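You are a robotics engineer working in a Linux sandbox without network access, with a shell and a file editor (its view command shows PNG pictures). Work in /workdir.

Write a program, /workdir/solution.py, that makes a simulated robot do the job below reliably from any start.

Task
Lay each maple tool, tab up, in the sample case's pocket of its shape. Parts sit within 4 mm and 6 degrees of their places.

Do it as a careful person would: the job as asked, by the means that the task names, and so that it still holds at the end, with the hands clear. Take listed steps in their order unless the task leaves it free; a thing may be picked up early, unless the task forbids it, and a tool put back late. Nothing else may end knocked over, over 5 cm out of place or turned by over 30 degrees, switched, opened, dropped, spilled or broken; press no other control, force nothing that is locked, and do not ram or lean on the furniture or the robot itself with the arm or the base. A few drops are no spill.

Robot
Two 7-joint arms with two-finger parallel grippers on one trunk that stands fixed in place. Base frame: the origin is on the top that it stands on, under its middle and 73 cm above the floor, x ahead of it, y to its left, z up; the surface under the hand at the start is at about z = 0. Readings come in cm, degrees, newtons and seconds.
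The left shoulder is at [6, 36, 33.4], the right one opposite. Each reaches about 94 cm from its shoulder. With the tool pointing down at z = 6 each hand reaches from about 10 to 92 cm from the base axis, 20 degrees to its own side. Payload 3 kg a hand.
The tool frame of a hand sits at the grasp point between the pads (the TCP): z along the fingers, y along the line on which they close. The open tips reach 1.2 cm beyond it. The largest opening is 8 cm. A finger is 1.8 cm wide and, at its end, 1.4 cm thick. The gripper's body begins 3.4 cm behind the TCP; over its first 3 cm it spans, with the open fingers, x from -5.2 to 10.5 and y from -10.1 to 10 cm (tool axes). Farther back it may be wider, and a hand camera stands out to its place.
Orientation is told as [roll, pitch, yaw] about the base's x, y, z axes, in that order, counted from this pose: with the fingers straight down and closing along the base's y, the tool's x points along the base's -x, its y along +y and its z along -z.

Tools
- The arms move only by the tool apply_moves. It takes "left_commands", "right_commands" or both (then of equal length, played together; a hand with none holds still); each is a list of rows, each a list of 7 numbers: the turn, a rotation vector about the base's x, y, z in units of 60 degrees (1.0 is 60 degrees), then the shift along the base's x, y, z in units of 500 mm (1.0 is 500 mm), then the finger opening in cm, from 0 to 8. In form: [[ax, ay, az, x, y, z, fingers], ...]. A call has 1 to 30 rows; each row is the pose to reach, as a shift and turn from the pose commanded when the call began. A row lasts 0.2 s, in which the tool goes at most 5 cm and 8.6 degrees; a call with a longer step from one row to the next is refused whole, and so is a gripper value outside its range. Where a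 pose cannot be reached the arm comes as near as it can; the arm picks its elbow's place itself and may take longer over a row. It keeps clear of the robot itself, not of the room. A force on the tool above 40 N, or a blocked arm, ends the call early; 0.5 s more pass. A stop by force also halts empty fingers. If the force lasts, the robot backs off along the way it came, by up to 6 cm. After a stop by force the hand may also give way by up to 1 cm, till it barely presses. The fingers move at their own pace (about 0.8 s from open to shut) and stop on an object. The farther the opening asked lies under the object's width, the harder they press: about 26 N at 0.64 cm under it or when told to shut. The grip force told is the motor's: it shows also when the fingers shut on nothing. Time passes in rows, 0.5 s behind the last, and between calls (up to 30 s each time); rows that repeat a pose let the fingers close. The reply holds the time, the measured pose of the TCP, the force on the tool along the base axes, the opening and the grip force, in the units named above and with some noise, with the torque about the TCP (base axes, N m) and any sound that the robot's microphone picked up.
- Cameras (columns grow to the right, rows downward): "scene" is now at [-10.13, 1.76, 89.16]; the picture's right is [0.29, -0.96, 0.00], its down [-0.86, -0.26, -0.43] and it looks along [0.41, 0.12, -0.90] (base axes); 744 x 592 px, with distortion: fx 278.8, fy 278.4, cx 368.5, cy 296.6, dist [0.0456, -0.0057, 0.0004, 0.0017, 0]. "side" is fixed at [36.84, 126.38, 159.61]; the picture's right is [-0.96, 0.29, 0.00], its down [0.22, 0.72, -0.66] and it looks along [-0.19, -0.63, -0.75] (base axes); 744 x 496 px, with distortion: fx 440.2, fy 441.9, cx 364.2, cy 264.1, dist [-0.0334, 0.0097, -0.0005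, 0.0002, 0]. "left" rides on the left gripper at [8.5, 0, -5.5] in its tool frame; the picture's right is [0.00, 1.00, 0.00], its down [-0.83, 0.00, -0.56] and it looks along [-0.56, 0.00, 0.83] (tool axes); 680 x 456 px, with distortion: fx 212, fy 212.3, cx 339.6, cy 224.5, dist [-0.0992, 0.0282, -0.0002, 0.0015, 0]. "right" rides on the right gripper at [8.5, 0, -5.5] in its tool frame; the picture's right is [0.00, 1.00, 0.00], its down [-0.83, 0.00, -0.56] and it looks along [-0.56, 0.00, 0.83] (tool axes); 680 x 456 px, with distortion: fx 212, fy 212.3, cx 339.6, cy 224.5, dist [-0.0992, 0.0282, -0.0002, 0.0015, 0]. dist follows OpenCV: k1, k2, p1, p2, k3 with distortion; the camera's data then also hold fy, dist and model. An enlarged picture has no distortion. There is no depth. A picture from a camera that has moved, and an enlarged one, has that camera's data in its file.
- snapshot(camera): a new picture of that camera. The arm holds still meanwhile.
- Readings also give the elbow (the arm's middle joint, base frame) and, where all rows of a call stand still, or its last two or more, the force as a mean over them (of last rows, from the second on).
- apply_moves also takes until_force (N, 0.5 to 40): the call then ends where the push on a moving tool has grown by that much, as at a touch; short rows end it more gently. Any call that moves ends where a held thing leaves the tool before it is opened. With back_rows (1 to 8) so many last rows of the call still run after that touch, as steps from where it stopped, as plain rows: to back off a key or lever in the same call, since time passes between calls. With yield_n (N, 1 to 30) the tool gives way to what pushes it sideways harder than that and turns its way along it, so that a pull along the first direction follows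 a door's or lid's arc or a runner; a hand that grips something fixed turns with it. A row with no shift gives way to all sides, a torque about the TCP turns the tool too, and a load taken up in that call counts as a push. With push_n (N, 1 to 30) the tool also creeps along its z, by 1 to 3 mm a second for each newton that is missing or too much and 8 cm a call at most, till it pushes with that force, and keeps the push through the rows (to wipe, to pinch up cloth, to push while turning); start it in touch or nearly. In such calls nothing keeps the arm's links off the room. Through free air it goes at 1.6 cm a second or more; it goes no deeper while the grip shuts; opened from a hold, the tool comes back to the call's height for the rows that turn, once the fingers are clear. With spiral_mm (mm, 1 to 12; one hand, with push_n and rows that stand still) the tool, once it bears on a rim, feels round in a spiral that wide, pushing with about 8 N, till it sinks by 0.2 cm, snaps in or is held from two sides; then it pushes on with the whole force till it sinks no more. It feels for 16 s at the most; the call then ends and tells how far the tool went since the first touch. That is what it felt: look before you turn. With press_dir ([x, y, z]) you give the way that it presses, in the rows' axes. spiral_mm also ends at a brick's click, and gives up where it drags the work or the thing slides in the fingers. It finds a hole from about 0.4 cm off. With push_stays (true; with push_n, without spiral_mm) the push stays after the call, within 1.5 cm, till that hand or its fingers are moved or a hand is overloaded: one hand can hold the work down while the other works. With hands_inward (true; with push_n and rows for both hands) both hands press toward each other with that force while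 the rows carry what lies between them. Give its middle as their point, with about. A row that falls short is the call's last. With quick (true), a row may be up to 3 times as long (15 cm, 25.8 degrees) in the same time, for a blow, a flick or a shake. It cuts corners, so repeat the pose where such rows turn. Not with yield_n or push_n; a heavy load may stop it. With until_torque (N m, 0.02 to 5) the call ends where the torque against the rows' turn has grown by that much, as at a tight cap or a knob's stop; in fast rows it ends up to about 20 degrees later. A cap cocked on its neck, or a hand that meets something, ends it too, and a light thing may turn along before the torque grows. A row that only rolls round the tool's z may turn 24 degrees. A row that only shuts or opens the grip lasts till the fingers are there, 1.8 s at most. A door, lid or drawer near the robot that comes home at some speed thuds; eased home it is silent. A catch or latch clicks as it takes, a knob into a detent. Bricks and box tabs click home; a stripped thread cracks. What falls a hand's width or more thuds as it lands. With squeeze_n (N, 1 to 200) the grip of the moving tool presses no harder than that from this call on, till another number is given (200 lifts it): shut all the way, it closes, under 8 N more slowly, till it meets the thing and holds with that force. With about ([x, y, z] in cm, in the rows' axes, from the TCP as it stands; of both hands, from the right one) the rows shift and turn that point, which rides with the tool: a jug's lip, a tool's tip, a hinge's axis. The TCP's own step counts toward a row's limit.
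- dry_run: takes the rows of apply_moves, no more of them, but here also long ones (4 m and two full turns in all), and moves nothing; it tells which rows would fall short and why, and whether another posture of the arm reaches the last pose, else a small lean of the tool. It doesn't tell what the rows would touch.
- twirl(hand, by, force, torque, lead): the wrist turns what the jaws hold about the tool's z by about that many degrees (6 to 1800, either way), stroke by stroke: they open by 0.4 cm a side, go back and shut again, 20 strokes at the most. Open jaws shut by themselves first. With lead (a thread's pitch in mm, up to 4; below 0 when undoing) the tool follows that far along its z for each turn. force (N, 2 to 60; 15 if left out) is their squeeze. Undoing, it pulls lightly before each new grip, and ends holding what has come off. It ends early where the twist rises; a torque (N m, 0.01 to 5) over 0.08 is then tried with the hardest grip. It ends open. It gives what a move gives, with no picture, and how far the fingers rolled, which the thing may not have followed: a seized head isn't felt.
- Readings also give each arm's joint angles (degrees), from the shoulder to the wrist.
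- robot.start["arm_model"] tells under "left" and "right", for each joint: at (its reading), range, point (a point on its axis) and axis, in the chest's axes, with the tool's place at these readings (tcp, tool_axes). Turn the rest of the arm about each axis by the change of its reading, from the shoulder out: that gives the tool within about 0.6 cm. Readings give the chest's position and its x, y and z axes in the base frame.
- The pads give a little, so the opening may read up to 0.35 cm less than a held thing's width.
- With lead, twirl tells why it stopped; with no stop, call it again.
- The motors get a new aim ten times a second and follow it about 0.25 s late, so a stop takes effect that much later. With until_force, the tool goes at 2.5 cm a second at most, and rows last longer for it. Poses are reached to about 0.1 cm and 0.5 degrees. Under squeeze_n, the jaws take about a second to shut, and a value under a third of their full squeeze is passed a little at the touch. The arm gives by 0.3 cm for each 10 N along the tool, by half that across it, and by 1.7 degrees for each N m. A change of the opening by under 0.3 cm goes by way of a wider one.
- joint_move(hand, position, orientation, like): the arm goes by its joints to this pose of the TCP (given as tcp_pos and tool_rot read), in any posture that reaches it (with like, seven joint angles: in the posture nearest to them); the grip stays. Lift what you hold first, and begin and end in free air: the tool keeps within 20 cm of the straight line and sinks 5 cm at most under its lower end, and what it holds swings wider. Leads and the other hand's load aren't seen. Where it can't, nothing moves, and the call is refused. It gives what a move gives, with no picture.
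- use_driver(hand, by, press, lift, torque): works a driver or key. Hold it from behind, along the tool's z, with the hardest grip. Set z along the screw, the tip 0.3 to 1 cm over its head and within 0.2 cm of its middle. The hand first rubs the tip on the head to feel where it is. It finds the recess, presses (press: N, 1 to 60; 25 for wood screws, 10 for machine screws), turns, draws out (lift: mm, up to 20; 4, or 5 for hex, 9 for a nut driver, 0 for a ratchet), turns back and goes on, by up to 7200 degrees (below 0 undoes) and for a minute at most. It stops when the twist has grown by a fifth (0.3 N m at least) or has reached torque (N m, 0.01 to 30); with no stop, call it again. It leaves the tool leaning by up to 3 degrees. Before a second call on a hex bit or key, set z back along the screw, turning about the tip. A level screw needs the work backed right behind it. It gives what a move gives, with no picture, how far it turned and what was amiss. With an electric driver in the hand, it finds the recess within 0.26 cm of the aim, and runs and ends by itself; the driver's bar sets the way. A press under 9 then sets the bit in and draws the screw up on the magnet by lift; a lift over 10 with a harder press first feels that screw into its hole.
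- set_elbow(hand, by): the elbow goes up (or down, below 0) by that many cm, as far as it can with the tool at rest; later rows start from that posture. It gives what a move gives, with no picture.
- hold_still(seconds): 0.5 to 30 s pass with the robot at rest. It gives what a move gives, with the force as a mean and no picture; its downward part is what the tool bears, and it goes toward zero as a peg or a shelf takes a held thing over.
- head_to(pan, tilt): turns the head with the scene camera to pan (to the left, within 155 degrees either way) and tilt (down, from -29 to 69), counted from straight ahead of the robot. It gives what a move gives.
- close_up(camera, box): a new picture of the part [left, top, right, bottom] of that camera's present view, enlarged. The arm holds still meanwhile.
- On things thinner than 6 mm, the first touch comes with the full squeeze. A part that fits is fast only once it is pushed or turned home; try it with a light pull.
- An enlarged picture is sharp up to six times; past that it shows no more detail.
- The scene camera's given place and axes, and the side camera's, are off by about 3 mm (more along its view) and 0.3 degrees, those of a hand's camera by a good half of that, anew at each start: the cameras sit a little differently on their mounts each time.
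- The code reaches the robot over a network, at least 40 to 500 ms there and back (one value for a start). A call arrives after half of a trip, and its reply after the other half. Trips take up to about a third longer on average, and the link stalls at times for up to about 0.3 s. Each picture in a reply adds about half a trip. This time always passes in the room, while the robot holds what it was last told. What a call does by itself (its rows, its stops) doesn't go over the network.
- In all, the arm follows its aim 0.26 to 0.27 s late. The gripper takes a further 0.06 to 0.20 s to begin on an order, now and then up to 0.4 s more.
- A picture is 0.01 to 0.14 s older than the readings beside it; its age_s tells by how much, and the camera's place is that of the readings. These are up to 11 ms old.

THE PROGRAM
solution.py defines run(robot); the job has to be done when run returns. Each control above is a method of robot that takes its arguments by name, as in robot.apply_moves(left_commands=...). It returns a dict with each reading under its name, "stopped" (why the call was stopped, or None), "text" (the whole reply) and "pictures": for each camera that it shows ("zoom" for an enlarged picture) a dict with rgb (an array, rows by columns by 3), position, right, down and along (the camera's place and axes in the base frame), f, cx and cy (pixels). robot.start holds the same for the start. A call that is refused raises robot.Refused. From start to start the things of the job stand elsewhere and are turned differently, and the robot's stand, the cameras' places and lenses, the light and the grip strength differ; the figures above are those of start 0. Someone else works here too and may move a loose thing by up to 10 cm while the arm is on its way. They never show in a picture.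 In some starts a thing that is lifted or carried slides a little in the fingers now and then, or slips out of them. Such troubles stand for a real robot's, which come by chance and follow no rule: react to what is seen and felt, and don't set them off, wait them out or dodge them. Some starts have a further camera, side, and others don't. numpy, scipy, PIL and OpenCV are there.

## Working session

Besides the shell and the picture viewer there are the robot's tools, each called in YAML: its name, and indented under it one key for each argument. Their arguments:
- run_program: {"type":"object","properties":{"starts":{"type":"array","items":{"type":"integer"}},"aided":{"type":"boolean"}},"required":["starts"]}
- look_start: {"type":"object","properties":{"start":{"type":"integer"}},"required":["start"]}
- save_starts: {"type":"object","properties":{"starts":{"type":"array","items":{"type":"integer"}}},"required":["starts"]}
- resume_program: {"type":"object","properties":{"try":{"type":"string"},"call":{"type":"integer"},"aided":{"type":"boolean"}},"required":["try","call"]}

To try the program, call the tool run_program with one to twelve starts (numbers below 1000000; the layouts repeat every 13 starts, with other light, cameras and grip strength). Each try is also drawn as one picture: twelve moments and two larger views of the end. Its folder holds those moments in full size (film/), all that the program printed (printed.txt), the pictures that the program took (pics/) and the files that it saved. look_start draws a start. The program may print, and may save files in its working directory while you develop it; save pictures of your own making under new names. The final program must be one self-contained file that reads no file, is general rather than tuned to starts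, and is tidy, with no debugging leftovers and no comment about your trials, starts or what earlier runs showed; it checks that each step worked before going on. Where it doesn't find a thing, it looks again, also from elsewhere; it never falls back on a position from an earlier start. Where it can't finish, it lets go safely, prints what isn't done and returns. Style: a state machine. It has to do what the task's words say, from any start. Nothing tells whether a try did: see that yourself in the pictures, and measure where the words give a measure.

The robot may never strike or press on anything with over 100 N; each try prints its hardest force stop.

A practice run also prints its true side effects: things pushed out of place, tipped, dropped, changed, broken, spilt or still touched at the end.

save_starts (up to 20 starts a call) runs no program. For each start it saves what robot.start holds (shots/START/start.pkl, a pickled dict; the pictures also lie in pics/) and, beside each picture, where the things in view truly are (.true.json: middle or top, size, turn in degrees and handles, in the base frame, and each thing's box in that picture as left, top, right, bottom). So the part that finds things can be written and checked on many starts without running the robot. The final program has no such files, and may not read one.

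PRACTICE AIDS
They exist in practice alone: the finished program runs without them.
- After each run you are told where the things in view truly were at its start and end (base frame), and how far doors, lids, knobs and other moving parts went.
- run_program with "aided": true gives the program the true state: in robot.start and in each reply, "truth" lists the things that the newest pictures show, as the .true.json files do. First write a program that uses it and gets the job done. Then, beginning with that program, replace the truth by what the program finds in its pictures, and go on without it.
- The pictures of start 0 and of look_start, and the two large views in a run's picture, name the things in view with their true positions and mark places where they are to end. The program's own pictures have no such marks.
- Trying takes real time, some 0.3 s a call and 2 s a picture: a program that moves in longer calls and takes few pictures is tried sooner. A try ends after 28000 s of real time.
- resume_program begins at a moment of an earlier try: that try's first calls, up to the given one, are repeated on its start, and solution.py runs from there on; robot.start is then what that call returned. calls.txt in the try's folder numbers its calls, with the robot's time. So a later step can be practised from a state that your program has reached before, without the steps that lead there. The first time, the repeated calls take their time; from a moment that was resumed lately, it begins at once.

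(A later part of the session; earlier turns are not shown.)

View /workdir/v/a.png

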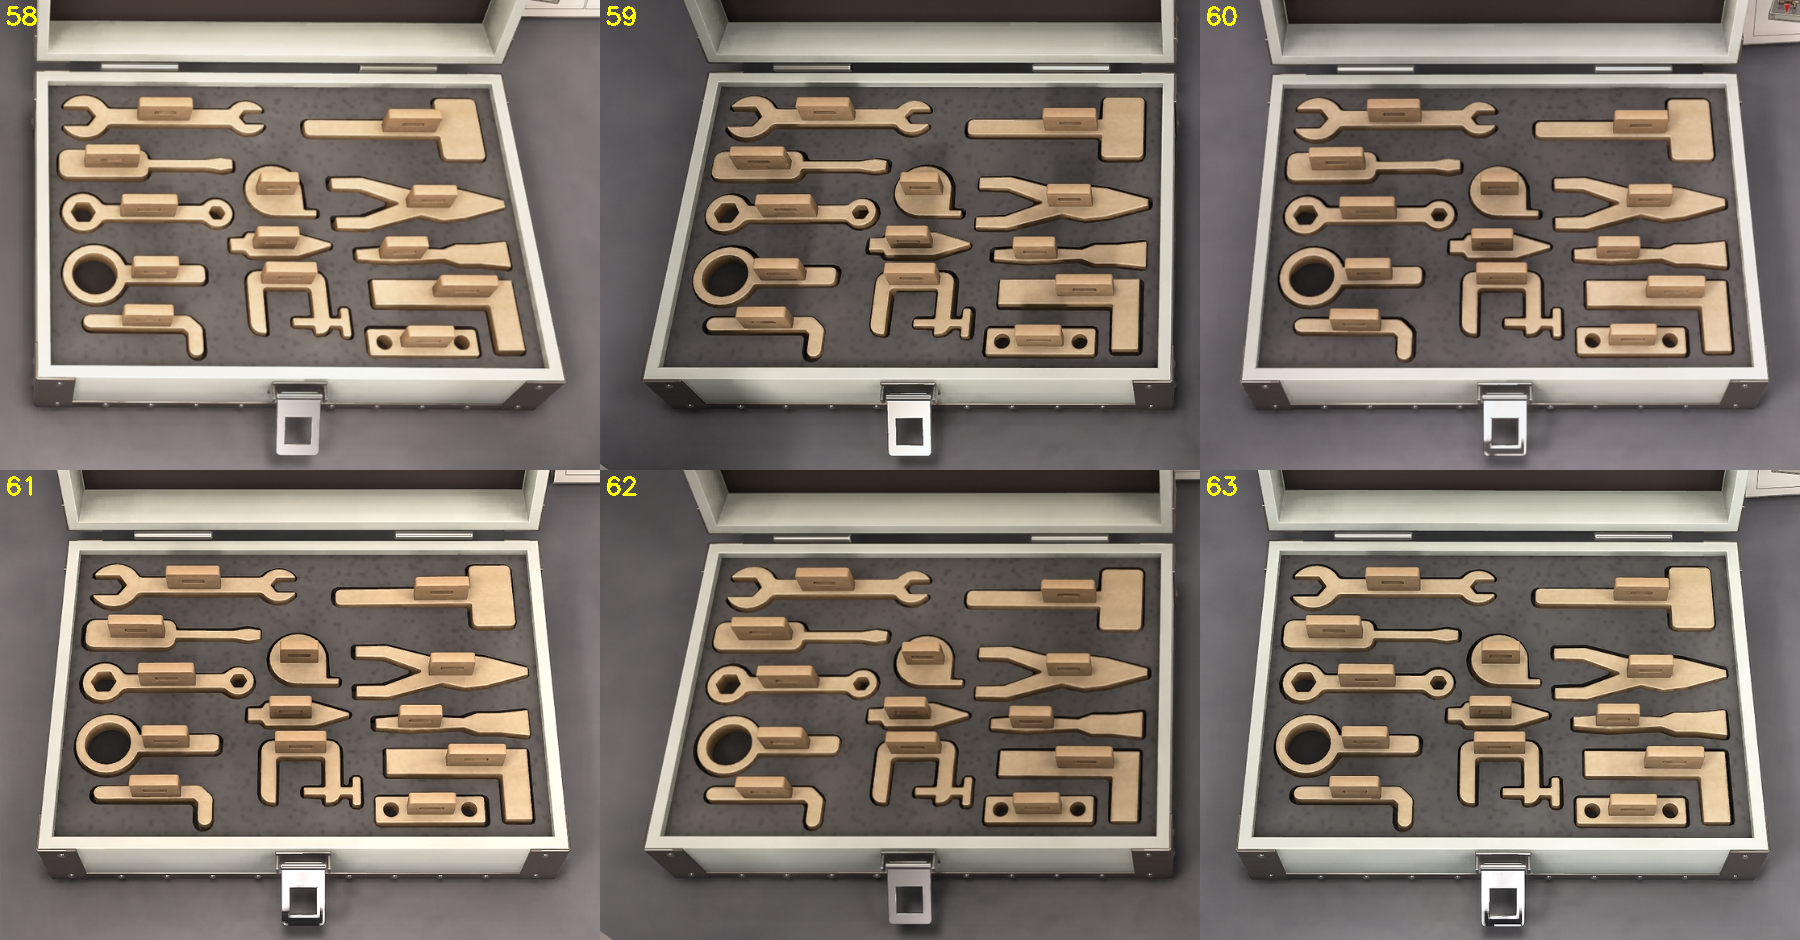

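View /workdir/v/b.png

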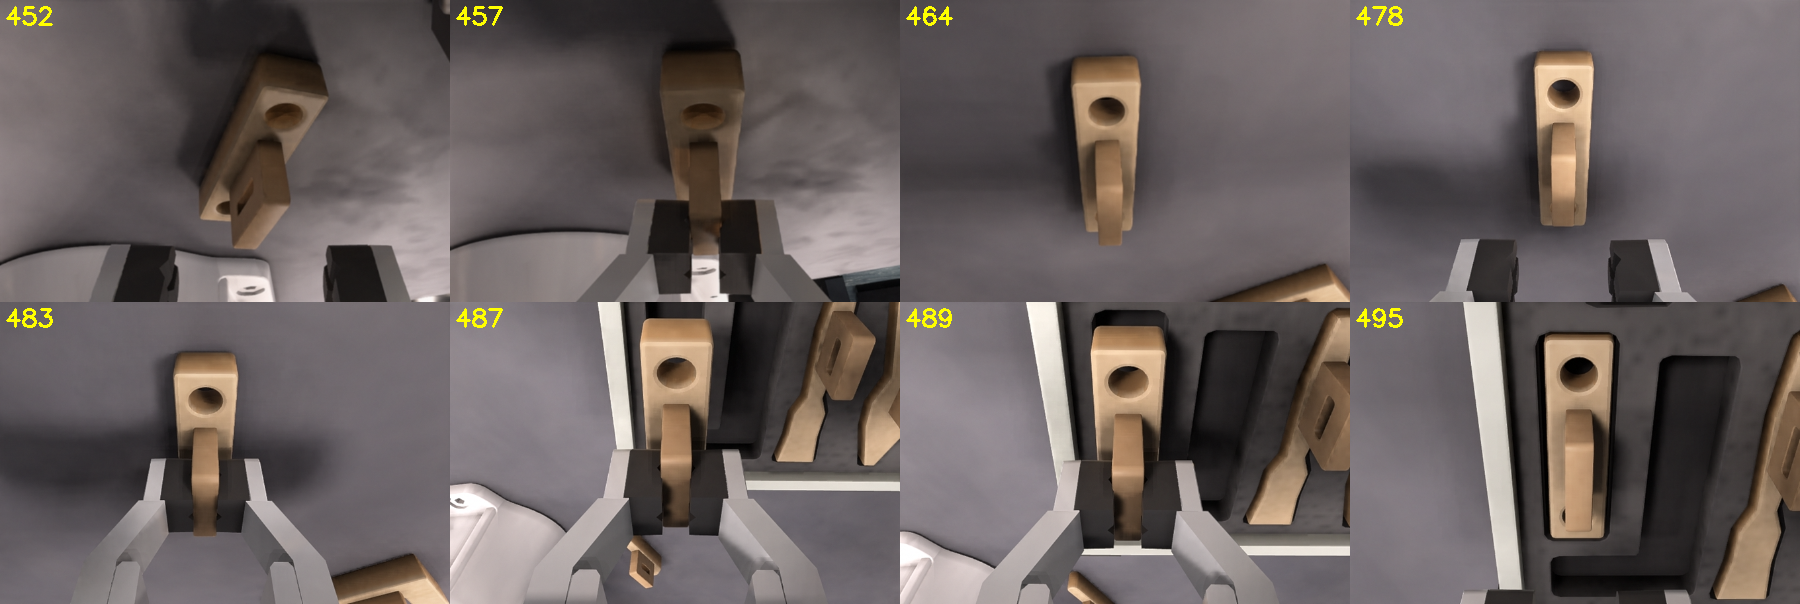

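run_program:
  starts: [64,65,66,67,68,69,70]

```text
start 64: the program ran to its end; ended at 839 s after 446 calls; force stops 0; side effects: none; picture: runs/034_start64/film.png
truly, at the start (base frame, cm): maple open spanner middle [22.0, -56.0, 1.8], turned -153.0 degrees; maple mallet middle [20.6, 25.6, 1.8], turned 40.0 degrees; maple stubby driver middle [37.2, -36.6, 1.8], turned 99.0 degrees; maple tape measure middle [10.8, 6.6, 1.8], turned -13.0 degrees; maple pliers middle [26.6, -38.5, 1.8], turned -160.0 degrees; maple ring spanner middle [39.1, 26.7, 1.8], turned 66.0 degrees; maple plumb bob middle [62.4, 24.8, 1.8], turned -82.0 degrees; maple dusting brush middle [42.3, -37.6, 1.8], turned -87.0 degrees; maple magnifier middle [38.3, -57.0, 1.8], turned -84.0 degrees; maple clamp middle [33.0, 42.3, 1.8], turned 82.0 degrees; maple try square middle [54.3, 12.4, 1.8], turned 53.0 degrees; maple angle key middle [5.5, -23.1, 1.8], turned -54.0 degrees; maple pocket level middle [43.3, 15.4, 1.8], turned 155.0 degrees; sample case lid middle [51.9, -10.0, 18.5], turned to 102.0 degrees (shut 0.0, open 102.0); leaflet middle [61.1, -48.1, 13.3], turned -83.0 degrees; sample case middle [32.5, -10.0, 3.2], turned -90.0 degrees
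truly, at the end (base frame, cm): maple open spanner middle [41.8, -1.7, 6.4], turned -90.0 degrees; maple mallet middle [40.9, -19.1, 6.4], turned -90.0 degrees; maple stubby driver middle [37.7, -0.2, 6.4], turned -90.0 degrees; maple tape measure middle [35.4, -10.1, 6.4], turned -90.0 degrees; maple pliers middle [34.4, -20.0, 6.4], turned -90.0 degrees; maple ring spanner middle [33.6, -0.1, 6.4], turned -90.0 degrees; maple plumb bob middle [31.1, -9.7, 6.4], turned -90.0 degrees; maple dusting brush middle [30.2, -20.7, 6.4], turned -90.0 degrees; maple magnifier middle [28.7, 1.0, 6.4], turned -90.0 degrees; maple clamp middle [26.5, -10.5, 6.4], turned -90.0 degrees; maple try square middle [25.5, -20.9, 6.4], turned -90.0 degrees; maple angle key middle [23.9, 0.6, 6.4], turned -90.0 degrees; maple pocket level middle [23.7, -18.8, 6.4], turned -90.0 degrees
truly, parts that move: sample case lid turns from 0 (shut) to 102 (open) degrees: 102 at the start, 102 to 102 on the way, 102 at the end; sample case latch turns from 0 (shut) to 125 (open) degrees: 125 at the start, 125 to 125 on the way, 125 at the end
The stubby driver is in its pocket.
The mallet is in its pocket.
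The open spanner is in its pocket.
The ring spanner is in its pocket.
The pliers is in its pocket.
The tape measure is in its pocket.
The magnifier is in its pocket.
The plumb bob is in its pocket.
The clamp is in its pocket.
The dusting brush is in its pocket.
The pocket level is in its pocket.
The angle key is in its pocket.
The try square is in its pocket.
All tools are in their pockets.

start 65: the program ran to its end; ended at 854 s after 513 calls; force stops 0; side effects: none; picture: runs/034_start65/film.png
truly, at the start (base frame, cm): maple open spanner middle [27.7, -21.0, 1.8], turned 85.0 degrees; maple mallet middle [12.0, 51.7, 1.8], turned -26.0 degrees; maple stubby driver middle [16.8, -25.0, 1.8], turned -55.0 degrees; maple tape measure middle [13.4, 61.1, 1.8], turned 9.0 degrees; maple pliers middle [34.1, -5.5, 1.8], turned -24.0 degrees; maple ring spanner middle [32.2, 45.6, 1.8], turned 144.0 degrees; maple plumb bob middle [35.9, 65.6, 1.8], turned 19.0 degrees; maple dusting brush middle [15.1, 6.5, 1.8], turned 72.0 degrees; maple magnifier middle [38.5, -26.1, 1.8], turned 52.0 degrees; maple clamp middle [32.0, 74.8, 1.8], turned 57.0 degrees; maple try square middle [50.9, 47.0, 1.8], turned 77.0 degrees; maple angle key middle [45.2, -6.3, 1.8], turned -67.0 degrees; maple pocket level middle [43.0, 52.4, 1.8], turned 70.0 degrees; sample case lid middle [51.9, 20.0, 18.5], turned to 102.0 degrees (shut 0.0, open 102.0); sample case middle [32.5, 20.0, 3.2], turned -90.0 degrees; leaflet middle [63.8, -22.6, 13.3], turned -91.0 degrees
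truly, at the end (base frame, cm): maple open spanner middle [41.7, 28.2, 6.4], turned -90.0 degrees; maple mallet middle [40.9, 11.0, 6.4], turned -90.0 degrees; maple stubby driver middle [37.6, 29.9, 6.4], turned -90.0 degrees; maple tape measure middle [35.5, 20.0, 6.4], turned -91.0 degrees; maple pliers middle [34.5, 9.8, 6.4], turned -90.0 degrees; maple ring spanner middle [33.6, 29.9, 6.4], turned -90.0 degrees; maple plumb bob middle [30.9, 20.3, 6.4], turned -90.0 degrees; maple dusting brush middle [30.3, 9.6, 6.4], turned -90.0 degrees; maple magnifier middle [28.6, 31.0, 6.4], turned -90.0 degrees; maple clamp middle [26.4, 19.6, 6.4], turned -90.0 degrees; maple try square middle [25.4, 9.3, 6.4], turned -90.0 degrees; maple angle key middle [23.7, 30.6, 6.4], turned -90.0 degrees; maple pocket level middle [23.5, 11.2, 6.4], turned -90.0 degrees
truly, parts that move: sample case lid turns from 0 (shut) to 102 (open) degrees: 102 at the start, 102 to 102 on the way, 102 at the end; sample case latch turns from 0 (shut) to 125 (open) degrees: 125 at the start, 125 to 125 on the way, 125 at the end
The stubby driver is in its pocket.
The mallet is in its pocket.
The open spanner is in its pocket.
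The ring spanner is in its pocket.
The pliers is in its pocket.
The tape measure is in its pocket.
The plumb bob is in its pocket.
The clamp is in its pocket.
The dusting brush is in its pocket.
The pocket level is in its pocket.
The angle key is in its pocket.
The try square is in its pocket.
All tools are in their pockets.

start 66: the program ran to its end; ended at 1019 s after 580 calls; force stops 0; side effects: none; picture: runs/034_start66/film.png
truly, at the start (base frame, cm): maple open spanner middle [21.9, -36.6, 1.8], turned 150.0 degrees; maple mallet middle [4.6, 20.1, 1.8], turned -108.0 degrees; maple stubby driver middle [11.6, -50.9, 1.8], turned -120.0 degrees; maple tape measure middle [18.7, 29.6, 1.8], turned 45.0 degrees; maple pliers middle [35.6, -40.7, 1.8], turned -93.0 degrees; maple ring spanner middle [19.5, 16.9, 1.8], turned -31.0 degrees; maple plumb bob middle [35.0, 33.4, 1.8], turned 85.0 degrees; maple dusting brush middle [52.8, -25.3, 1.8], turned -55.0 degrees; maple magnifier middle [36.8, -59.6, 1.8], turned -59.0 degrees; maple clamp middle [14.2, -3.1, 1.8], turned 96.0 degrees; maple try square middle [41.9, 14.9, 1.8], turned -80.0 degrees; maple angle key middle [24.1, -51.1, 1.8], turned -123.0 degrees; maple pocket level middle [59.0, -4.4, 1.8], turned -92.0 degrees; sample case lid middle [51.9, -10.0, 18.5], turned to 102.0 degrees (shut 0.0, open 102.0); leaflet middle [64.4, -53.7, 13.3], turned -93.0 degrees
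truly, at the end (base frame, cm): maple open spanner middle [41.8, -1.7, 6.4], turned -90.0 degrees; maple mallet middle [40.9, -19.0, 6.4], turned -90.0 degrees; maple stubby driver middle [37.6, -0.2, 6.4], turned -90.0 degrees; maple tape measure middle [35.4, -10.1, 6.4], turned -91.0 degrees; maple pliers middle [34.6, -20.0, 6.4], turned -90.0 degrees; maple ring spanner middle [33.5, -0.1, 6.4], turned -90.0 degrees; maple plumb bob middle [31.0, -9.5, 6.4], turned -89.0 degrees; maple dusting brush middle [30.3, -20.4, 6.4], turned -90.0 degrees; maple magnifier middle [28.6, 1.1, 6.4], turned -90.0 degrees; maple clamp middle [26.3, -10.6, 6.4], turned -90.0 degrees; maple try square middle [25.6, -20.9, 6.4], turned -90.0 degrees; maple angle key middle [23.7, 0.6, 6.4], turned -90.0 degrees; maple pocket level middle [23.6, -18.9, 6.4], turned 90.0 degrees
truly, parts that move: sample case lid turns from 0 (shut) to 102 (open) degrees: 102 at the start, 102 to 102 on the way, 102 at the end; sample case latch turns from 0 (shut) to 125 (open) degrees: 125 at the start, 125 to 125 on the way, 125 at the end
The stubby driver is in its pocket.
The mallet is in its pocket.
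The open spanner is in its pocket.
The ring spanner is in its pocket.
The pliers is in its pocket.
The tape measure is in its pocket.
The magnifier is in its pocket.
The plumb bob is in its pocket.
The clamp is in its pocket.
The dusting brush is in its pocket.
The pocket level is in its pocket.
The angle key is in its pocket.
The try square is in its pocket.
All tools are in their pockets.

start 67: the program ran to its end; ended at 799 s after 478 calls; force stops 0; side effects: none; picture: runs/034_start67/film.png
truly, at the start (base frame, cm): maple open spanner middle [17.8, -24.1, 1.8], turned -106.0 degrees; maple mallet middle [24.6, 49.4, 1.8], turned 70.0 degrees; maple stubby driver middle [33.5, -11.3, 1.8], turned 74.0 degrees; maple tape measure middle [27.9, 66.4, 1.8], turned -59.0 degrees; maple pliers middle [43.6, -6.2, 1.8], turned -73.0 degrees; maple ring spanner middle [8.5, 13.9, 1.8], turned 87.0 degrees; maple plumb bob middle [55.5, 62.8, 1.8], turned -108.0 degrees; maple dusting brush middle [41.0, -22.6, 1.8], turned -13.0 degrees; maple magnifier middle [30.0, -29.2, 1.8], turned 4.0 degrees; maple clamp middle [40.0, 57.5, 1.8], turned 6.0 degrees; maple try square middle [47.3, 47.2, 1.8], turned -98.0 degrees; maple angle key middle [9.7, -9.3, 1.8], turned 69.0 degrees; maple pocket level middle [39.4, 71.7, 1.8], turned 141.0 degrees; sample case lid middle [51.9, 20.0, 18.5], turned to 102.0 degrees (shut 0.0, open 102.0); sample case middle [32.5, 20.0, 3.2], turned -90.0 degrees; leaflet middle [64.4, -22.0, 13.3], turned -89.0 degrees
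truly, at the end (base frame, cm): maple open spanner middle [41.7, 28.4, 6.4], turned -90.0 degrees; maple mallet middle [40.8, 11.0, 6.4], turned -90.0 degrees; maple stubby driver middle [37.7, 29.7, 6.4], turned -90.0 degrees; maple tape measure middle [35.5, 20.0, 6.4], turned -90.0 degrees; maple pliers middle [34.6, 10.1, 6.4], turned -91.0 degrees; maple ring spanner middle [33.6, 29.8, 6.4], turned -90.0 degrees; maple plumb bob middle [31.1, 20.5, 6.4], turned -90.0 degrees; maple dusting brush middle [30.3, 9.6, 6.4], turned -90.0 degrees; maple magnifier middle [28.6, 31.1, 6.4], turned -90.0 degrees; maple clamp middle [26.4, 19.5, 6.4], turned -90.0 degrees; maple try square middle [25.6, 9.2, 6.4], turned -90.0 degrees; maple angle key middle [23.8, 30.4, 6.4], turned -90.0 degrees; maple pocket level middle [23.5, 11.3, 6.4], turned 90.0 degrees
truly, parts that move: sample case lid turns from 0 (shut) to 102 (open) degrees: 102 at the start, 102 to 102 on the way, 102 at the end; sample case latch turns from 0 (shut) to 125 (open) degrees: 125 at the start, 125 to 125 on the way, 125 at the end
The stubby driver is in its pocket.
The mallet is in its pocket.
The open spanner is in its pocket.
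The ring spanner is in its pocket.
The pliers is in its pocket.
The tape measure is in its pocket.
The magnifier is in its pocket.
The plumb bob is in its pocket.
The clamp is in its pocket.
The dusting brush is in its pocket.
The pocket level is in its pocket.
The angle key is in its pocket.
The try square is in its pocket.
All tools are in their pockets.

start 68: the program ran to its end; ended at 926 s after 552 calls; force stops 0; side effects: none; picture: runs/034_start68/film.png
truly, at the start (base frame, cm): maple open spanner middle [4.4, -15.3, 1.8], turned 4.0 degrees; maple mallet middle [8.1, 21.0, 1.8], turned -116.0 degrees; maple stubby driver middle [24.1, -20.3, 1.8], turned 72.0 degrees; maple tape measure middle [36.5, 36.4, 1.8], turned 21.0 degrees; maple pliers middle [45.3, -14.4, 1.8], turned -3.0 degrees; maple ring spanner middle [34.1, 47.2, 1.8], turned 88.0 degrees; maple plumb bob middle [43.3, 54.5, 1.8], turned 76.0 degrees; maple dusting brush middle [37.3, -22.8, 1.8], turned 0.0 degrees; maple magnifier middle [39.4, -44.5, 1.8], turned -72.0 degrees; maple clamp middle [25.9, 62.9, 1.8], turned -103.0 degrees; maple try square middle [20.4, 51.3, 1.8], turned 58.0 degrees; maple angle key middle [28.8, -34.6, 1.8], turned -10.0 degrees; maple pocket level middle [57.8, 28.9, 1.8], turned 107.0 degrees; sample case lid middle [51.9, 10.0, 18.5], turned to 102.0 degrees (shut 0.0, open 102.0); leaflet middle [65.9, -24.6, 13.3], turned -90.0 degrees; sample case middle [32.5, 10.0, 3.2], turned -90.0 degrees
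truly, at the end (base frame, cm): maple open spanner middle [41.7, 18.3, 6.4], turned -90.0 degrees; maple mallet middle [41.1, 1.0, 6.4], turned -90.0 degrees; maple stubby driver middle [37.4, 19.8, 6.4], turned -90.0 degrees; maple tape measure middle [35.5, 10.0, 6.4], turned -90.0 degrees; maple pliers middle [34.6, -0.1, 6.4], turned -90.0 degrees; maple ring spanner middle [33.7, 19.8, 6.4], turned -90.0 degrees; maple plumb bob middle [31.0, 10.4, 6.4], turned -90.0 degrees; maple dusting brush middle [30.3, -0.5, 6.4], turned -90.0 degrees; maple magnifier middle [28.7, 21.1, 6.4], turned -89.0 degrees; maple clamp middle [26.5, 9.5, 6.4], turned -90.0 degrees; maple try square middle [25.6, -0.9, 6.4], turned -90.0 degrees; maple angle key middle [23.9, 20.5, 6.4], turned -90.0 degrees; maple pocket level middle [23.6, 0.9, 6.4], turned -90.0 degrees
truly, parts that move: sample case lid turns from 0 (shut) to 102 (open) degrees: 102 at the start, 102 to 102 on the way, 102 at the end; sample case latch turns from 0 (shut) to 125 (open) degrees: 125 at the start, 125 to 125 on the way, 125 at the end
The stubby driver is in its pocket.
The mallet is in its pocket.
grasp: the left hand was stopped: stopped in row 4 (left hand): the held thing left the tool; the commanded pose is now the measured one
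The open spanner is in its pocket.
The ring spanner is in its pocket.
The pliers is in its pocket.
The tape measure is in its pocket.
The magnifier is in its pocket.
carry: the left hand was stopped: stopped in row 18 (left hand): the held thing left the tool; the commanded pose is now the measured one
The plumb bob is in its pocket.
The clamp is in its pocket.
The dusting brush is in its pocket.
The pocket level is in its pocket.
The angle key is in its pocket.
The try square is in its pocket.
All tools are in their pockets.

start 69: the program ran to its end; ended at 814 s after 459 calls; force stops 0; side effects: none; picture: runs/034_start69/film.png
truly, at the start (base frame, cm): maple open spanner middle [22.8, -35.2, 1.8], turned -91.0 degrees; maple mallet middle [12.2, 5.9, 1.8], turned 81.0 degrees; maple stubby driver middle [11.8, -21.8, 1.8], turned 123.0 degrees; maple tape measure middle [20.9, 27.6, 1.8], turned 15.0 degrees; maple pliers middle [30.0, -29.2, 1.8], turned -95.0 degrees; maple ring spanner middle [49.2, 31.6, 1.8], turned -59.0 degrees; maple plumb bob middle [30.4, 39.2, 1.8], turned 46.0 degrees; maple dusting brush middle [44.3, -31.9, 1.8], turned -9.0 degrees; maple magnifier middle [47.3, -42.1, 1.8], turned 33.0 degrees; maple clamp middle [26.2, 49.3, 1.8], turned -84.0 degrees; maple try square middle [39.9, 31.0, 1.8], turned -84.0 degrees; maple angle key middle [33.6, -50.9, 1.8], turned 121.0 degrees; maple pocket level middle [54.0, 46.3, 1.8], turned -119.0 degrees; sample case lid middle [51.9, 0.0, 18.5], turned to 102.0 degrees (shut 0.0, open 102.0); sample case middle [32.5, 0.0, 3.2], turned -90.0 degrees
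truly, at the end (base frame, cm): maple open spanner middle [41.7, 8.5, 6.4], turned -90.0 degrees; maple mallet middle [41.0, -9.1, 6.4], turned -90.0 degrees; maple stubby driver middle [37.6, 9.8, 6.4], turned -90.0 degrees; maple tape measure middle [35.4, -0.2, 6.4], turned -90.0 degrees; maple pliers middle [34.4, -10.0, 6.4], turned -90.0 degrees; maple ring spanner middle [33.5, 9.9, 6.4], turned -90.0 degrees; maple plumb bob middle [30.9, 0.3, 6.4], turned -90.0 degrees; maple dusting brush middle [30.3, -10.3, 6.4], turned -90.0 degrees; maple magnifier middle [28.6, 11.1, 6.4], turned -90.0 degrees; maple clamp middle [26.5, -0.6, 6.4], turned -90.0 degrees; maple try square middle [25.5, -10.9, 6.4], turned -90.0 degrees; maple angle key middle [23.8, 10.6, 6.4], turned -90.0 degrees; maple pocket level middle [23.5, -9.0, 6.4], turned 90.0 degrees
truly, parts that move: sample case lid turns from 0 (shut) to 102 (open) degrees: 102 at the start, 102 to 102 on the way, 102 at the end; sample case latch turns from 0 (shut) to 125 (open) degrees: 125 at the start, 125 to 125 on the way, 125 at the end
The stubby driver is in its pocket.
The mallet is in its pocket.
The open spanner is in its pocket.
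The ring spanner is in its pocket.
The pliers is in its pocket.
The tape measure is in its pocket.
The magnifier is in its pocket.
The plumb bob is in its pocket.
The clamp is in its pocket.
The dusting brush is in its pocket.
The pocket level is in its pocket.
The angle key is in its pocket.
The try square is in its pocket.
All tools are in their pockets.

start 70: the program ran to its end; ended at 1108 s after 604 calls; force stops 0; side effects: none; picture: runs/034_start70/film.png
truly, at the start (base frame, cm): maple open spanner middle [24.5, -34.5, 1.8], turned 113.0 degrees; maple mallet middle [5.3, 22.1, 1.8], turned -143.0 degrees; maple stubby driver middle [33.2, -35.1, 1.8], turned -101.0 degrees; maple tape measure middle [26.3, 48.3, 1.8], turned -117.0 degrees; maple pliers middle [33.0, -52.6, 1.8], turned -32.0 degrees; maple ring spanner middle [52.6, 18.1, 1.8], turned 176.0 degrees; maple plumb bob middle [23.0, 34.1, 1.8], turned 173.0 degrees; maple dusting brush middle [1.9, -20.4, 1.8], turned 139.0 degrees; maple magnifier middle [8.9, -60.2, 1.8], turned 179.0 degrees; maple clamp middle [34.7, 38.2, 1.8], turned -86.0 degrees; maple try square middle [31.1, 23.3, 1.8], turned -89.0 degrees; maple angle key middle [20.0, -53.1, 1.8], turned 108.0 degrees; maple pocket level middle [53.4, 26.8, 1.8], turned -110.0 degrees; sample case lid middle [46.9, -5.0, 18.5], turned to 102.0 degrees (shut 0.0, open 102.0); sample case middle [27.5, -5.0, 3.2], turned -90.0 degrees; sample case latch middle [13.0, -5.0, 3.7], turned to 125.0 degrees (shut 0.0, open 125.0)
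truly, at the end (base frame, cm): maple open spanner middle [36.8, 3.3, 6.4], turned -90.0 degrees; maple mallet middle [35.9, -14.1, 6.4], turned -90.0 degrees; maple stubby driver middle [32.5, 4.9, 6.4], turned -89.0 degrees; maple tape measure middle [30.5, -5.0, 6.4], turned -89.0 degrees; maple pliers middle [29.5, -15.2, 6.4], turned -90.0 degrees; maple ring spanner middle [28.5, 5.0, 6.4], turned -90.0 degrees; maple plumb bob middle [26.0, -4.5, 6.4], turned -90.0 degrees; maple dusting brush middle [25.2, -15.6, 6.4], turned -89.0 degrees; maple magnifier middle [23.7, 6.1, 6.4], turned -90.0 degrees; maple clamp middle [21.5, -5.4, 6.4], turned -90.0 degrees; maple try square middle [20.4, -15.7, 6.4], turned -90.0 degrees; maple angle key middle [18.8, 5.7, 6.4], turned -90.0 degrees; maple pocket level middle [18.5, -13.9, 6.4], turned 90.0 degrees
truly, parts that move: sample case lid turns from 0 (shut) to 102 (open) degrees: 102 at the start, 102 to 102 on the way, 102 at the end; sample case latch turns from 0 (shut) to 125 (open) degrees: 125 at the start, 125 to 125 on the way, 125 at the end
The stubby driver is in its pocket.
The mallet is in its pocket.
The open spanner is in its pocket.
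The pliers is in its pocket.
The tape measure is in its pocket.
The magnifier is in its pocket.
The plumb bob is in its pocket.
approach: the right hand fell short by 3.6 cm and 14 degrees
approach: the right hand fell short by 1.5 cm and 7 degrees
approach: the left arm found no way to [  0. -19.   6.]
The pocket level is in its pocket.
The angle key is in its pocket.
The try square is in its pocket.
All tools are in their pockets.
```

```bash
cd /workdir; cmp solution.py runs/034_start70/solution.py && echo same; cat src/58_observer.py; cat src/55_scene.py | sed -n 1,84p
```

```text
same


# ---------------------------------------------------------------- looking for things

def block(middle, half):
    """The corners of a block."""
    return middle + np.array(list(itertools.product((-1, 1), repeat=3))) * half


def parallax(a, b, point):
    """The angle between the lines of sight from two cameras to a point."""
    return np.degrees(np.arccos(np.clip(unit(a[:3, 3] - point) @ unit(b[:3, 3] - point), -1, 1)))


class Observer:
    """Looks with the cameras and keeps the scene up to date."""

    def __init__(self, robot, scene):
        self.robot, self.scene = robot, scene

    def case_close_up(self, lens, case, boxes=()):
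        return self.robot.close_up("scene", lens, place(case, block(FOAM_TOP * UP, (20, 15, 0))), boxes)

    def tool_close_up(self, hand, shape, pose):
        points = place(pose, shape.corners)
        frame = block((points.min(0) + points.max(0)) / 2, np.ptp(points, axis=0) / 2 + 0.4)
        return self.robot.close_up(hand, self.robot.lens(hand), frame, self.scene.boxes(without=shape))

    def spot_close_up(self, camera, lens, point):
        return self.robot.close_up(camera, lens, block(point + 1.5 * UP, (9, 9, 1.5)), self.scene.boxes(margin=0.2))

    def locate_case(self, view):
        """Look for the case in a view from the head. Tells whether it was found."""
        guess = spot_case(view, self.scene.seated)
        case, _, agreement = fit_rim([self.case_close_up(view, guess)], POCKET_RIMS, guess)
        if agreement > CASE_AGREEMENT:
            self.scene.put_case(case)
        return agreement > CASE_AGREEMENT

    def locate_leaflet(self, view):
        guess = spot_leaflet(view, self.scene.case)
        frame = place(guess @ LEAFLET_BOARD, block(15 * UP, (25, 0, 19)))
        close = self.robot.close_up("scene", view, frame, case_boxes(self.scene.case))
        pose, _, agreement = fit_rim([close], LEAFLET_RIM, guess, ROUGH * [3, 3, 0.1, 1, 1, 3],
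                                     reaches=(2.5, 1.5, 0.8, 0.4))
        if agreement > 0.3:
            self.scene.leaflet = pose

    def confirm_seated(self, views, shape):
        """Note the tool as seated if the views show it down in its pocket. Tells whether they do."""
        seat = self.scene.seats(shape)[0]
        match = fit_shape([view.among(self.scene.boxes(without=shape)) for view in views], shape.sunk(), seat)
        distance, angle = apart(match.pose, seat)
        seated = match.good(seen=0.25) and distance < 0.28 and angle < 4
        if seated:
            self.scene.note(shape, seat, seated=True)
        return seated

    def patch_near(self, view, point, reach):
        return next((patch for patch in self.scene.patches(view)
                     if np.linalg.norm((patch - point)[:, :2], axis=1).min() < reach), None)

    def identify_flat(self, views, patch):
        """Note the tool that a patch of wood in the last view belongs to, if it lies flat on the table or in its
        pocket. Tells whether it does."""
        scene, middle = self.scene, patch.mean(0)
        if scene.over_case(middle):
            return any(self.confirm_seated(views, shape) for shape in scene.missing
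                       if np.linalg.norm(scene.seats(shape)[0][:3, 3] - middle) < 8)
        matches = [fit_shape(views, shape, pose) for shape, pose in flat_poses(views[-1], patch, SHAPES, 6)]
        best = max(matches, key=lambda match: match.score, default=None)
        if best is None or not best.good(seen=0.55):
            return False
        scene.note(best.shape, best.pose)
        return True

    def identify_stray(self, views, point):
        """Note the missing tool that the views show near a point, however it lies. Tells whether there is one."""
        scene, carving = self.scene, Carving(point)
        for view in views:
            carving.add(view, scene.stray_wood(view))
        matches = [fit_shape(views, shape, pose, FREE, WIDE_REACHES)
                   for shape in scene.missing for pose in carving.poses(shape, 8, self.robot.rng)]
        best = max(matches, key=lambda match: match.score, default=None)
        if best is None or not best.good(seen=0.3, agreement=0.72):
            return False
        pose = best.pose
        for level in (0, FOAM_TOP):
            if slant(pose) < 4 and abs(pose[2, 3] - level) < 0.3:
                pose = shift(*pose[:2, 3], level) @ turn(z=heading(pose))
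        seats = [seat for seat in scene.seats(best.shape) if np.less(apart(pose, seat), (0.35, 4)).all()]
        scene.note(best.shape, seats[0] if seats else pose, seated=bool(seats))
        return True

    def look(self, camera):
        """Find the tools in this camera's sight that are not accounted for."""
        scene, tried = self.scene, []
        view = self.robot.snapshot(camera, [])
        while len(tried) < 3 * len(SHAPES):
            points = [patch.mean(0) for patch in scene.patches(view) if view.resolves(patch).any()]
            points = [point for point in points if all(np.linalg.norm(point - old) > 1.5 for old in tried)]
            if not points:
                break
            tried.append(points[0])
            close = self.spot_close_up(camera, view, points[0])
            patch = self.patch_near(close, points[0], 3)
            if patch is not None and not self.identify_flat([close], patch) and scene.missing:
                scene.puzzles = [old for old in scene.puzzles if np.linalg.norm(old - points[0]) > 5] + points[:1]
        spots = scene.spots()
        scene.curiosity[view.among(scene.boxes(margin=0.7)).sees(spots) & view.resolves(spots)] = 0

    def viewpoint(self, hands, points, weights, distances, slants, earlier=()):
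        """The hand and posture that show most of the weighted points, unlike the earlier views; or None."""
        robot, boxes, options = self.robot, self.scene.boxes(), []
        targets = points[robot.rng.choice(len(points), 100, p=weights / weights.sum())]
        for hand in hands:
            for joints, effort in zip(*viewpoints(robot, Space(hand, boxes), targets, distances, slants)):
                camera = robot.lens(hand, ARMS[hand].tcp(joints)).pose
                novelty = min([2, *(np.hypot(parallax(camera, view.pose, points.mean(0)) / 25,
                                             apart(camera, view.pose)[1] / 150) for view in earlier)]) ** 2
                worth = weights[in_sight_from(robot, hand, joints, points, boxes)].sum() * novelty
                options.append((worth / (8 + effort), hand, joints))
        worth, hand, joints = max(options, key=lambda option: option[0], default=(0, None, None))
        return (hand, joints) if worth > 0 else None


# ---------------------------------------------------------------- what is known of the table

class Scene:
    """The case, the leaflet, the tools that have been found, and the places that are worth a look."""

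    def __init__(self):
        self.case = self.leaflet = None
        self.tools, self.seated, self.puzzles = {}, set(), []
        (left, front), (right, back) = TABLE_LOW + 1, TABLE_HIGH
        self.cells = np.mgrid[left:right:2, front:back:2, 0:1].reshape(3, -1).T
        self.cells[(np.abs(self.cells[:, :2]) < CASE_HALF).all(1), 2] = FOAM_TOP
        self.curiosity = np.ones(len(self.cells))

    @property
    def missing(self):
        return [shape for shape in SHAPES if shape not in self.tools]

    def put_case(self, case):
        for shape in self.seated:
            self.tools[shape] = case @ inverse(self.case) @ self.tools[shape]
        self.case = case

    def seats(self, shape):
        return [self.case @ seat for seat in shape.seats]

    def furniture(self):
        wall = Box(self.case, [-300, TABLE_HIGH[1], 0], [300, TABLE_HIGH[1] + 30, 200])
        return case_boxes(self.case) + [wall] + (leaflet_boxes(self.leaflet) if self.leaflet is not None else [])

    def boxes(self, without=None, margin=0.1):
        return self.furniture() + [box for shape, pose in self.tools.items() if shape is not without
                                   for box in shape.boxes(pose, margin)]

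    def litter(self, ceiling):
        """Boxes over the table and the foam, where a tool may lie unknown, but no higher than the ceiling."""
        return [Box(self.case, [*TABLE_LOW, -5], [*TABLE_HIGH, min(TAB_TOP, ceiling)]),
                Box(self.case, [*-CASE_HALF, -5], [*CASE_HALF, min(FOAM_TOP + TAB_TOP + 1.5, ceiling)])]

    def bounds(self, pose):
        """Where a tool that starts at this pose may be carried, so that it lands on the table should it slip."""
        local = place(inverse(self.case), pose[:3, 3])[:2]
        low, high = np.minimum(TABLE_LOW + 8, local - 3), np.maximum(TABLE_HIGH - [8, 0], local + 3)
        return Bounds(self.case, [*low, -10], [*high, 45])

    def over_case(self, points):
        return (np.abs(place(inverse(self.case), points)[..., :2]) < CASE_HALF - CASE_RIM).all(-1)

    def ground(self, view, pixels):
        """Where the rays through these pixels meet the foam or the table; not a number if they miss both."""
        foam, table = view.on_level(pixels, FOAM_TOP), view.on_level(pixels, 0)
        local = place(inverse(self.case), table)[:, :2]
        table[((local < TABLE_LOW - 3) | (local > TABLE_HIGH + 3)).any(1)] = np.nan
        return np.where(self.over_case(foam)[:, None], foam, table)

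    def stray_wood(self, view):
        """Where the picture shows wood that no known tool accounts for."""
        known = np.zeros(view.wood.shape, np.uint8)
        for shape, pose in self.tools.items():
            if view.frames(place(pose, shape.edge_points), border=-20).any():
                mask = draw_shape(shape, lambda points: view.project(place(pose, points)), view.size)
                margin = (0.3 if shape in self.seated else 0.7) * view.scale(pose[:3, 3]) + 1
                known |= cv2.distanceTransform(1 - mask, cv2.DIST_L2, 3) < margin
        return (view.wood > 0.6) & (known == 0)

    def patches(self, view):
        return wood_patches(view.among(self.furniture()), self.stray_wood(view), self.ground)

    def spots(self):
        return place(self.case, self.cells) + 0.5 * UP

    def note(self, shape, pose, seated=False):
        self.tools[shape] = pose
        (self.seated.add if seated else self.seated.discard)(shape)
        if not self.missing:
            self.curiosity[:], self.puzzles = 0, []

    def lose(self, shape, point):
        """Forget where a tool is; it is likely to be near this point."""
        self.tools.pop(shape, None)
        self.seated.discard(shape)
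        distances = np.linalg.norm((self.spots() - point)[:, :2], axis=1)
        self.curiosity = np.maximum(self.curiosity, (distances < 18) + 2 * (distances < 9))
```

```bash
cd /workdir; for s in 65 70; do echo == $s; ls runs/034_start$s/pics/*.png | sed 's/.*\///; s/.png//; s/_zoom/z/' | tr '\n' ' '; echo; done
```

```text
== 65
000_left 000_right 000_scene 000_side 012_scene 013z 014z 021_left 023_left 026_left 028_left 040_right 042_right 047_right 050_right 058_scene 059z 060_scene 061z 062z 063_scene 064z 065z 066z 067z 068z 070z 071z 072z 073z 074z 077z 080z 082_left 083z 084z 085z 095z 101z 110z 116_scene 117z 118z 119_scene 126z 131z 136z 139z 146z 153z 159z 167z 169_scene 170z 171z 172_scene 175z 180z 185z 187z 196z 201z 207z 211z 213z 220z 226z 231z 239z 244_scene 245z 246z 247_scene 253z 258z 263z 265z 270z 280z 285z 290z 292z 296z 301z 310z 317z 323z 327z 329z 338z 345z 350z 355z 357z 364z 367z 375z 380z 385z 390z 395z 397z 402z 407z 412z 417z 419z 427z 436z 441z 445z 447z 452z 460z 465z 469z 471z 479z 484z 489z 496z 501_scene 502z 503z 504_scene 509z 514z 520z 522z 528z 537z 542z 546z 548z 556z 561_scene 562z 
== 70
000_left 000_right 000_scene 000_side 011_scene 012z 013z 021_left 023_left 027_left 031_left 044_right 049_right 052_right 054_right 061_scene 062z 063_scene 064z 065z 066_scene 067z 068z 069z 070z 071z 072z 074z 075z 076z 077z 080z 082z 085_right 086z 087z 091_left 092z 102z 107z 113z 115z 119z 127z 140z 146z 154z 161_scene 162z 163z 164_scene 169z 175z 183z 186_scene 187z 188z 189_scene 193z 198z 203z 205z 211z 221z 227z 231z 233z 242z 250z 259z 264z 269z 271z 277z 279z 282z 293z 298z 303z 305z 313z 321z 326z 330z 332z 338z 347z 353z 360z 363_scene 364z 365z 366_scene 369z 374z 378z 380z 389z 395z 400z 404z 406z 413z 420z 425z 429z 432z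 437z 439z 442z 458_right 467_scene 468z 469z 470_scene 486_right 495_scene 496z 497z 498_scene 503_left 506_scene 507z 508z 509_scene 517z 523z 530z 540_scene 541z 542z 543_scene 550z 555z 559z 561z 568z 570z 574z 579z 584z 588z 590z 595z 603z 608z 612z 614z 620z 629z 634z 639z 641z 649z 654_scene 655z 
```

```bash
cd /workdir/dev; python - <<'E'
import glob,cv2,numpy as np
ims=[]
for run,ns in (('034_start65',(357,364,367)),('034_start70',(277,279,282,437,439,442,561,568,570))):
    for n in ns:
        f=glob.glob(f'/workdir/runs/{run}/pics/{n:03d}_*.png')[0];im=cv2.resize(cv2.imread(f),(520,348));cv2.putText(im,run[-2:]+':'+str(n),(5,24),0,.8,(0,255,255),2);ims.append(im)
cv2.imwrite('/workdir/v/a.png',np.vstack([np.hstack(ims[i:i+3]) for i in range(0,len(ims),3)]))
E
sed -n 1,215p /workdir/src/30_vision.py
```

```text
# ---------------------------------------------------------------- vision

class Camera:
    """A picture's geometry. `pose` has the axes right, down and along."""

    def __init__(self, picture, pose=None):
        if pose is None:
            pose = shift(*picture["position"])
            axes = np.transpose([picture["right"], picture["down"], picture["along"]])
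            pose[:3, :3] = Rotation.from_matrix(axes).as_matrix()
        self.pose = pose
        self.size = np.array(picture["rgb"].shape[1::-1])
        self.focal = np.array([picture["f"], picture.get("fy", picture["f"])], float)
        self.centre = np.array([picture["cx"], picture["cy"]]) - 0.5  # counted from the first pixel's middle
        self.distortion = np.array(picture.get("dist", np.zeros(5)), float)

    @property
    def eye(self):
        return self.pose[:3, 3]

    def project(self, points):
        local = (points - self.eye) @ self.pose[:3, :3]
        x, y = np.moveaxis(local[..., :2] / np.maximum(local[..., 2:], 0.01), -1, 0)
        k1, k2, p1, p2, k3 = self.distortion
        square = np.minimum(x * x + y * y, 5.0)
        gain = 1 + square * (k1 + square * (k2 + square * k3))
        bent = [x * gain + 2 * p1 * x * y + p2 * (square + 2 * x * x),
                y * gain + p1 * (square + 2 * y * y) + 2 * p2 * x * y]
        return np.clip(np.stack(bent, -1) * self.focal + self.centre, -3e4, 3e4)

    def on_level(self, pixels, height):
        """Where the rays through these pixels meet a level plane."""
        flat = ((np.asarray(pixels, float) - self.centre) / self.focal).reshape(-1, 1, 2)
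        flat = cv2.undistortPoints(flat, np.eye(3), self.distortion)[:, 0]
        rays = np.c_[flat, np.ones(len(flat))] @ self.pose[:3, :3].T
        return self.eye + rays * (height - self.eye[2]) / np.minimum(rays[:, 2:], -1e-3)

    def frames(self, points, border=3):
        pixels = self.project(points)
        return ((pixels >= border) & (pixels < self.size - border)).all(-1)

    def scale(self, points):
        """Pixels to the cm at these points."""
        return self.focal[0] / np.linalg.norm(points - self.eye, axis=-1)

    def resolves(self, points):
        """Which points of the ground are seen from near enough, and steeply enough, to tell where they are."""
        return self.scale(points) * unit(self.eye - points)[..., 2] > 1.4


def hidden(eye, points, boxes, spheres=np.zeros((0, 4))):
    """Which points the boxes and spheres hide from the eye."""
    lengths, rays = np.linalg.norm(points - eye, axis=1), unit(points - eye)
    result = np.zeros(len(points), bool)
    for offset, radius in zip(spheres[:, :3] - eye, spheres[:, 3]):
        ahead = rays @ offset
        along = np.clip(ahead, 0, lengths)
        result |= offset @ offset - along * (2 * ahead - along) < radius ** 2
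    for box in boxes:
        result |= box.hides(eye, points)
    return result


class View(Camera):
    """A picture, with what stood in the way when it was taken. The camera sat at `mount` on its `carrier`."""

    def __init__(self, picture, carrier, mount, boxes=(), spheres=np.zeros((0, 4))):
        super().__init__(picture, carrier @ mount)
        self.carrier, self.mount, self.boxes, self.spheres = carrier, mount, boxes, spheres
        self.rgb = cv2.GaussianBlur(np.asarray(picture["rgb"], np.float32), (0, 0), 0.7)
        self.light = np.log(self.rgb.mean(2) + 10)
        red, blue = self.rgb[..., 0], self.rgb[..., 2] * self.grey_ratio()
        self.wood = np.clip(((red - blue) / (red + blue + 100) - 0.02) / 0.065, 0, 1)

    def grey_ratio(self):
        """Red over blue of the grey table and foam, which gives the colour cast."""
        pixels = np.mgrid[4:self.size[0]:12, 4:self.size[1]:12].reshape(2, -1).T
        colours = self.rgb[pixels[:, 1], pixels[:, 0]] + 1
        ratios = colours[:, 0] / colours[:, 2]
        ground = self.on_level(pixels, 0)
        grey = (colours.min(1) > 30) & (colours.max(1) < 235) & (ratios < 1.3)
        table = grey & (np.abs(ground[:, :2] - [32, 0]) < [42, 65]).all(1)
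        chosen = table if table.sum() > 50 else grey
        return float(np.median(ratios[chosen])) if chosen.any() else 1.0

    def among(self, boxes):
        """The same picture, with these boxes standing in it."""
        view = copy.copy(self)
        view.boxes = boxes
        return view

    def sees(self, points):
        return self.frames(points) & ~hidden(self.eye, points, self.boxes, self.spheres)

    def shows_other_wood(self, pixels):
        """At which pixels a known thing shows its brown."""
        brown = map_coordinates(self.wood, pixels.T[::-1], order=1, mode="nearest") > 0.5
        if brown.any():
            brown &= hidden(self.eye, self.on_level(pixels, 0), [box for box in self.boxes if box.brown])
        return brown

    def sample(self, image, points):
        pixels = self.project(points)
        return map_coordinates(image, [pixels[..., 1], pixels[..., 0]], order=1, mode="nearest")


def find_edges(image, pixels, normals, reach):
    """Along each normal, the offset of the strongest nearby fall in the image, and its height."""
    count = int(np.clip(2 * reach, 5, 24))
    spacing = max(reach / count, 0.5)
    steps = np.arange(-count - 3, count + 4) * spacing
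    lines = pixels[:, None] + normals[:, None] * steps[:, None]
    profile = map_coordinates(image, [lines[..., 1], lines[..., 0]], order=1, mode="nearest")
    fall = (profile[:, :-4] + profile[:, 1:-3] - profile[:, 3:-1] - profile[:, 4:]) / 2
    steps = steps[2:-2]
    best = (fall * (1 - 0.4 * (steps / steps[-1]) ** 2))[:, 1:-1].argmax(1) + 1
    before, at, after = (fall[np.arange(len(best)), best + k] for k in (-1, 0, 1))
    return steps[best] + spacing * np.clip((before - after) / (2 * (before - 2 * at + after) - 1e-6), -1, 1), at


def robust_step(jacobian, offsets, spread, prior, drift):
    """Least-squares step that discounts outliers; `prior` is each unknown's spread, `drift` its value so far."""
    step = np.zeros(len(prior))
    for _ in range(5):
        weights = 1 / (spread ** 2 + (offsets - jacobian @ step) ** 2)
        normal = jacobian.T @ (jacobian * weights[:, None]) + np.diag(prior ** -2.0)
        step = np.linalg.solve(normal, jacobian.T @ (weights * offsets) - drift / prior ** 2)
    return step


def twist(values):
    return shift(*values[:3]) @ turn(*values[3:])


def draw_shape(shape, to_pixels, size):
    """The shape's silhouette; `to_pixels` takes points of its frame to the pixels of a mask of this size."""
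    mask = np.zeros(size[::-1], np.uint8)
    corners = np.round(to_pixels(shape.corners) * 16).astype(np.int32)
    for loops in shape.faces:
        cv2.fillPoly(mask, [corners[loop] for loop in loops], 1, cv2.LINE_8, 4)
    for wall in corners[shape.walls]:
        cv2.fillConvexPoly(mask, wall, 1, cv2.LINE_8, 4)
    return mask


def silhouette(view, shape, pose):
    """Points of the shape on its silhouette, their outward normals in the picture, and which are in sight."""
    points = place(pose, shape.edge_points)
    pixels = view.project(points)
    along = unit(view.project(points + 0.05 * shape.edge_directions @ pose[:3, :3].T) - pixels)
    normals = along[:, ::-1] * [1, -1]
    low = pixels.min(0)
    zoom = min(25 / view.scale(pose[:3, 3]), 500 / (np.ptp(pixels, axis=0).max() + 1))
    size = (np.ptp(pixels, axis=0) * zoom).astype(int) + 16
    mask = draw_shape(shape, lambda p: np.clip((view.project(place(pose, p)) - low) * zoom + 8, -999, 999), size)

    def covered(offset):
        column, row = np.round((pixels - low) * zoom + 8 + normals * offset).astype(int).T
        return mask[row, column] > 0

    ahead, behind = covered(1.8) | covered(5), covered(-1.8) | covered(-5)
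    rim = ahead != behind
    normals = np.where(ahead[:, None], -normals, normals)
    return shape.edge_points[rim], normals[rim], view.sees(points[rim] + 0.15 * UP)


@dataclass
class Match:
    """A shape fitted to pictures: `seen` is the share of its silhouette in sight, `agreement` the share of that
    which lies on an edge of wood."""
    shape: object
    pose: np.ndarray
    agreement: float
    seen: float
    length: float

    @property
    def score(self):
        return self.length * (2 * self.agreement - 1)

    def good(self, seen, agreement=0.75):
        return self.agreement > agreement and self.seen > seen


YAWS = np.array([turn(z=yaw) for yaw in np.arange(0, 360, 7.5)])
WOOD_BLEED = 0.35  # pixels by which blur widens wood
SHADE = 0.03  # half of how far shadow may eat into it
LYING = np.array([3, 3, 1e-3, 1e-3, 1e-3, 20])
SINKING = np.array([1e-3, 1e-3, 3, 1e-3, 1e-3, 1e-3])
GRIPPED = np.array([3, 3, 1e-3, 1e-3, 1e-3, 3])
FREE = np.array([3, 3, 3, 20, 20, 20])
WIDE_REACHES, SOFT_REACHES = (1.2, 0.9, 0.7, 0.45, 0.3, 0.2, 0.15), (0.7, 0.4, 0.3, 0.3)


def fit_shape(views, shape, pose, spread=LYING, reaches=(0.7, 0.4, 0.25, 0.15)):
    """Move the pose until the shape's silhouette lies on the edges of wood in the views.

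    `spread` tells how far the shape's tab may be off along and about the base's axes."""
    pivot = shift(*place(pose, shape.tab))
    start, values = inverse(pivot) @ pose, np.zeros(6)
    for reach in reaches:
        jacobians, offsets, count, hits, total = [], [], 0, 0, 0
        for view in views:
            points, normals, seen = silhouette(view, shape, pose)
            points, normals, total = points[seen], normals[seen], total + len(seen)
            scale = view.scale(pivot[:3, 3])
            pixels = view.project(place(pose, points))
            offset, strength = find_edges(view.wood, pixels, normals, reach * scale)
            offset, found = offset - WOOD_BLEED, strength > 0.3
            agreeing = found & (np.abs(offset + SHADE * scale) < 1 + (0.08 + SHADE) * scale)
            telling = agreeing | ~view.shows_other_wood(pixels + 0.15 * scale * normals)
            count, hits, found = count + telling.sum(), hits + agreeing.sum(), found & (telling | (reach > 0.5))
            moved = [view.project(place(pivot @ twist(values + 0.01 * e) @ start, points)) for e in np.eye(6)]
```

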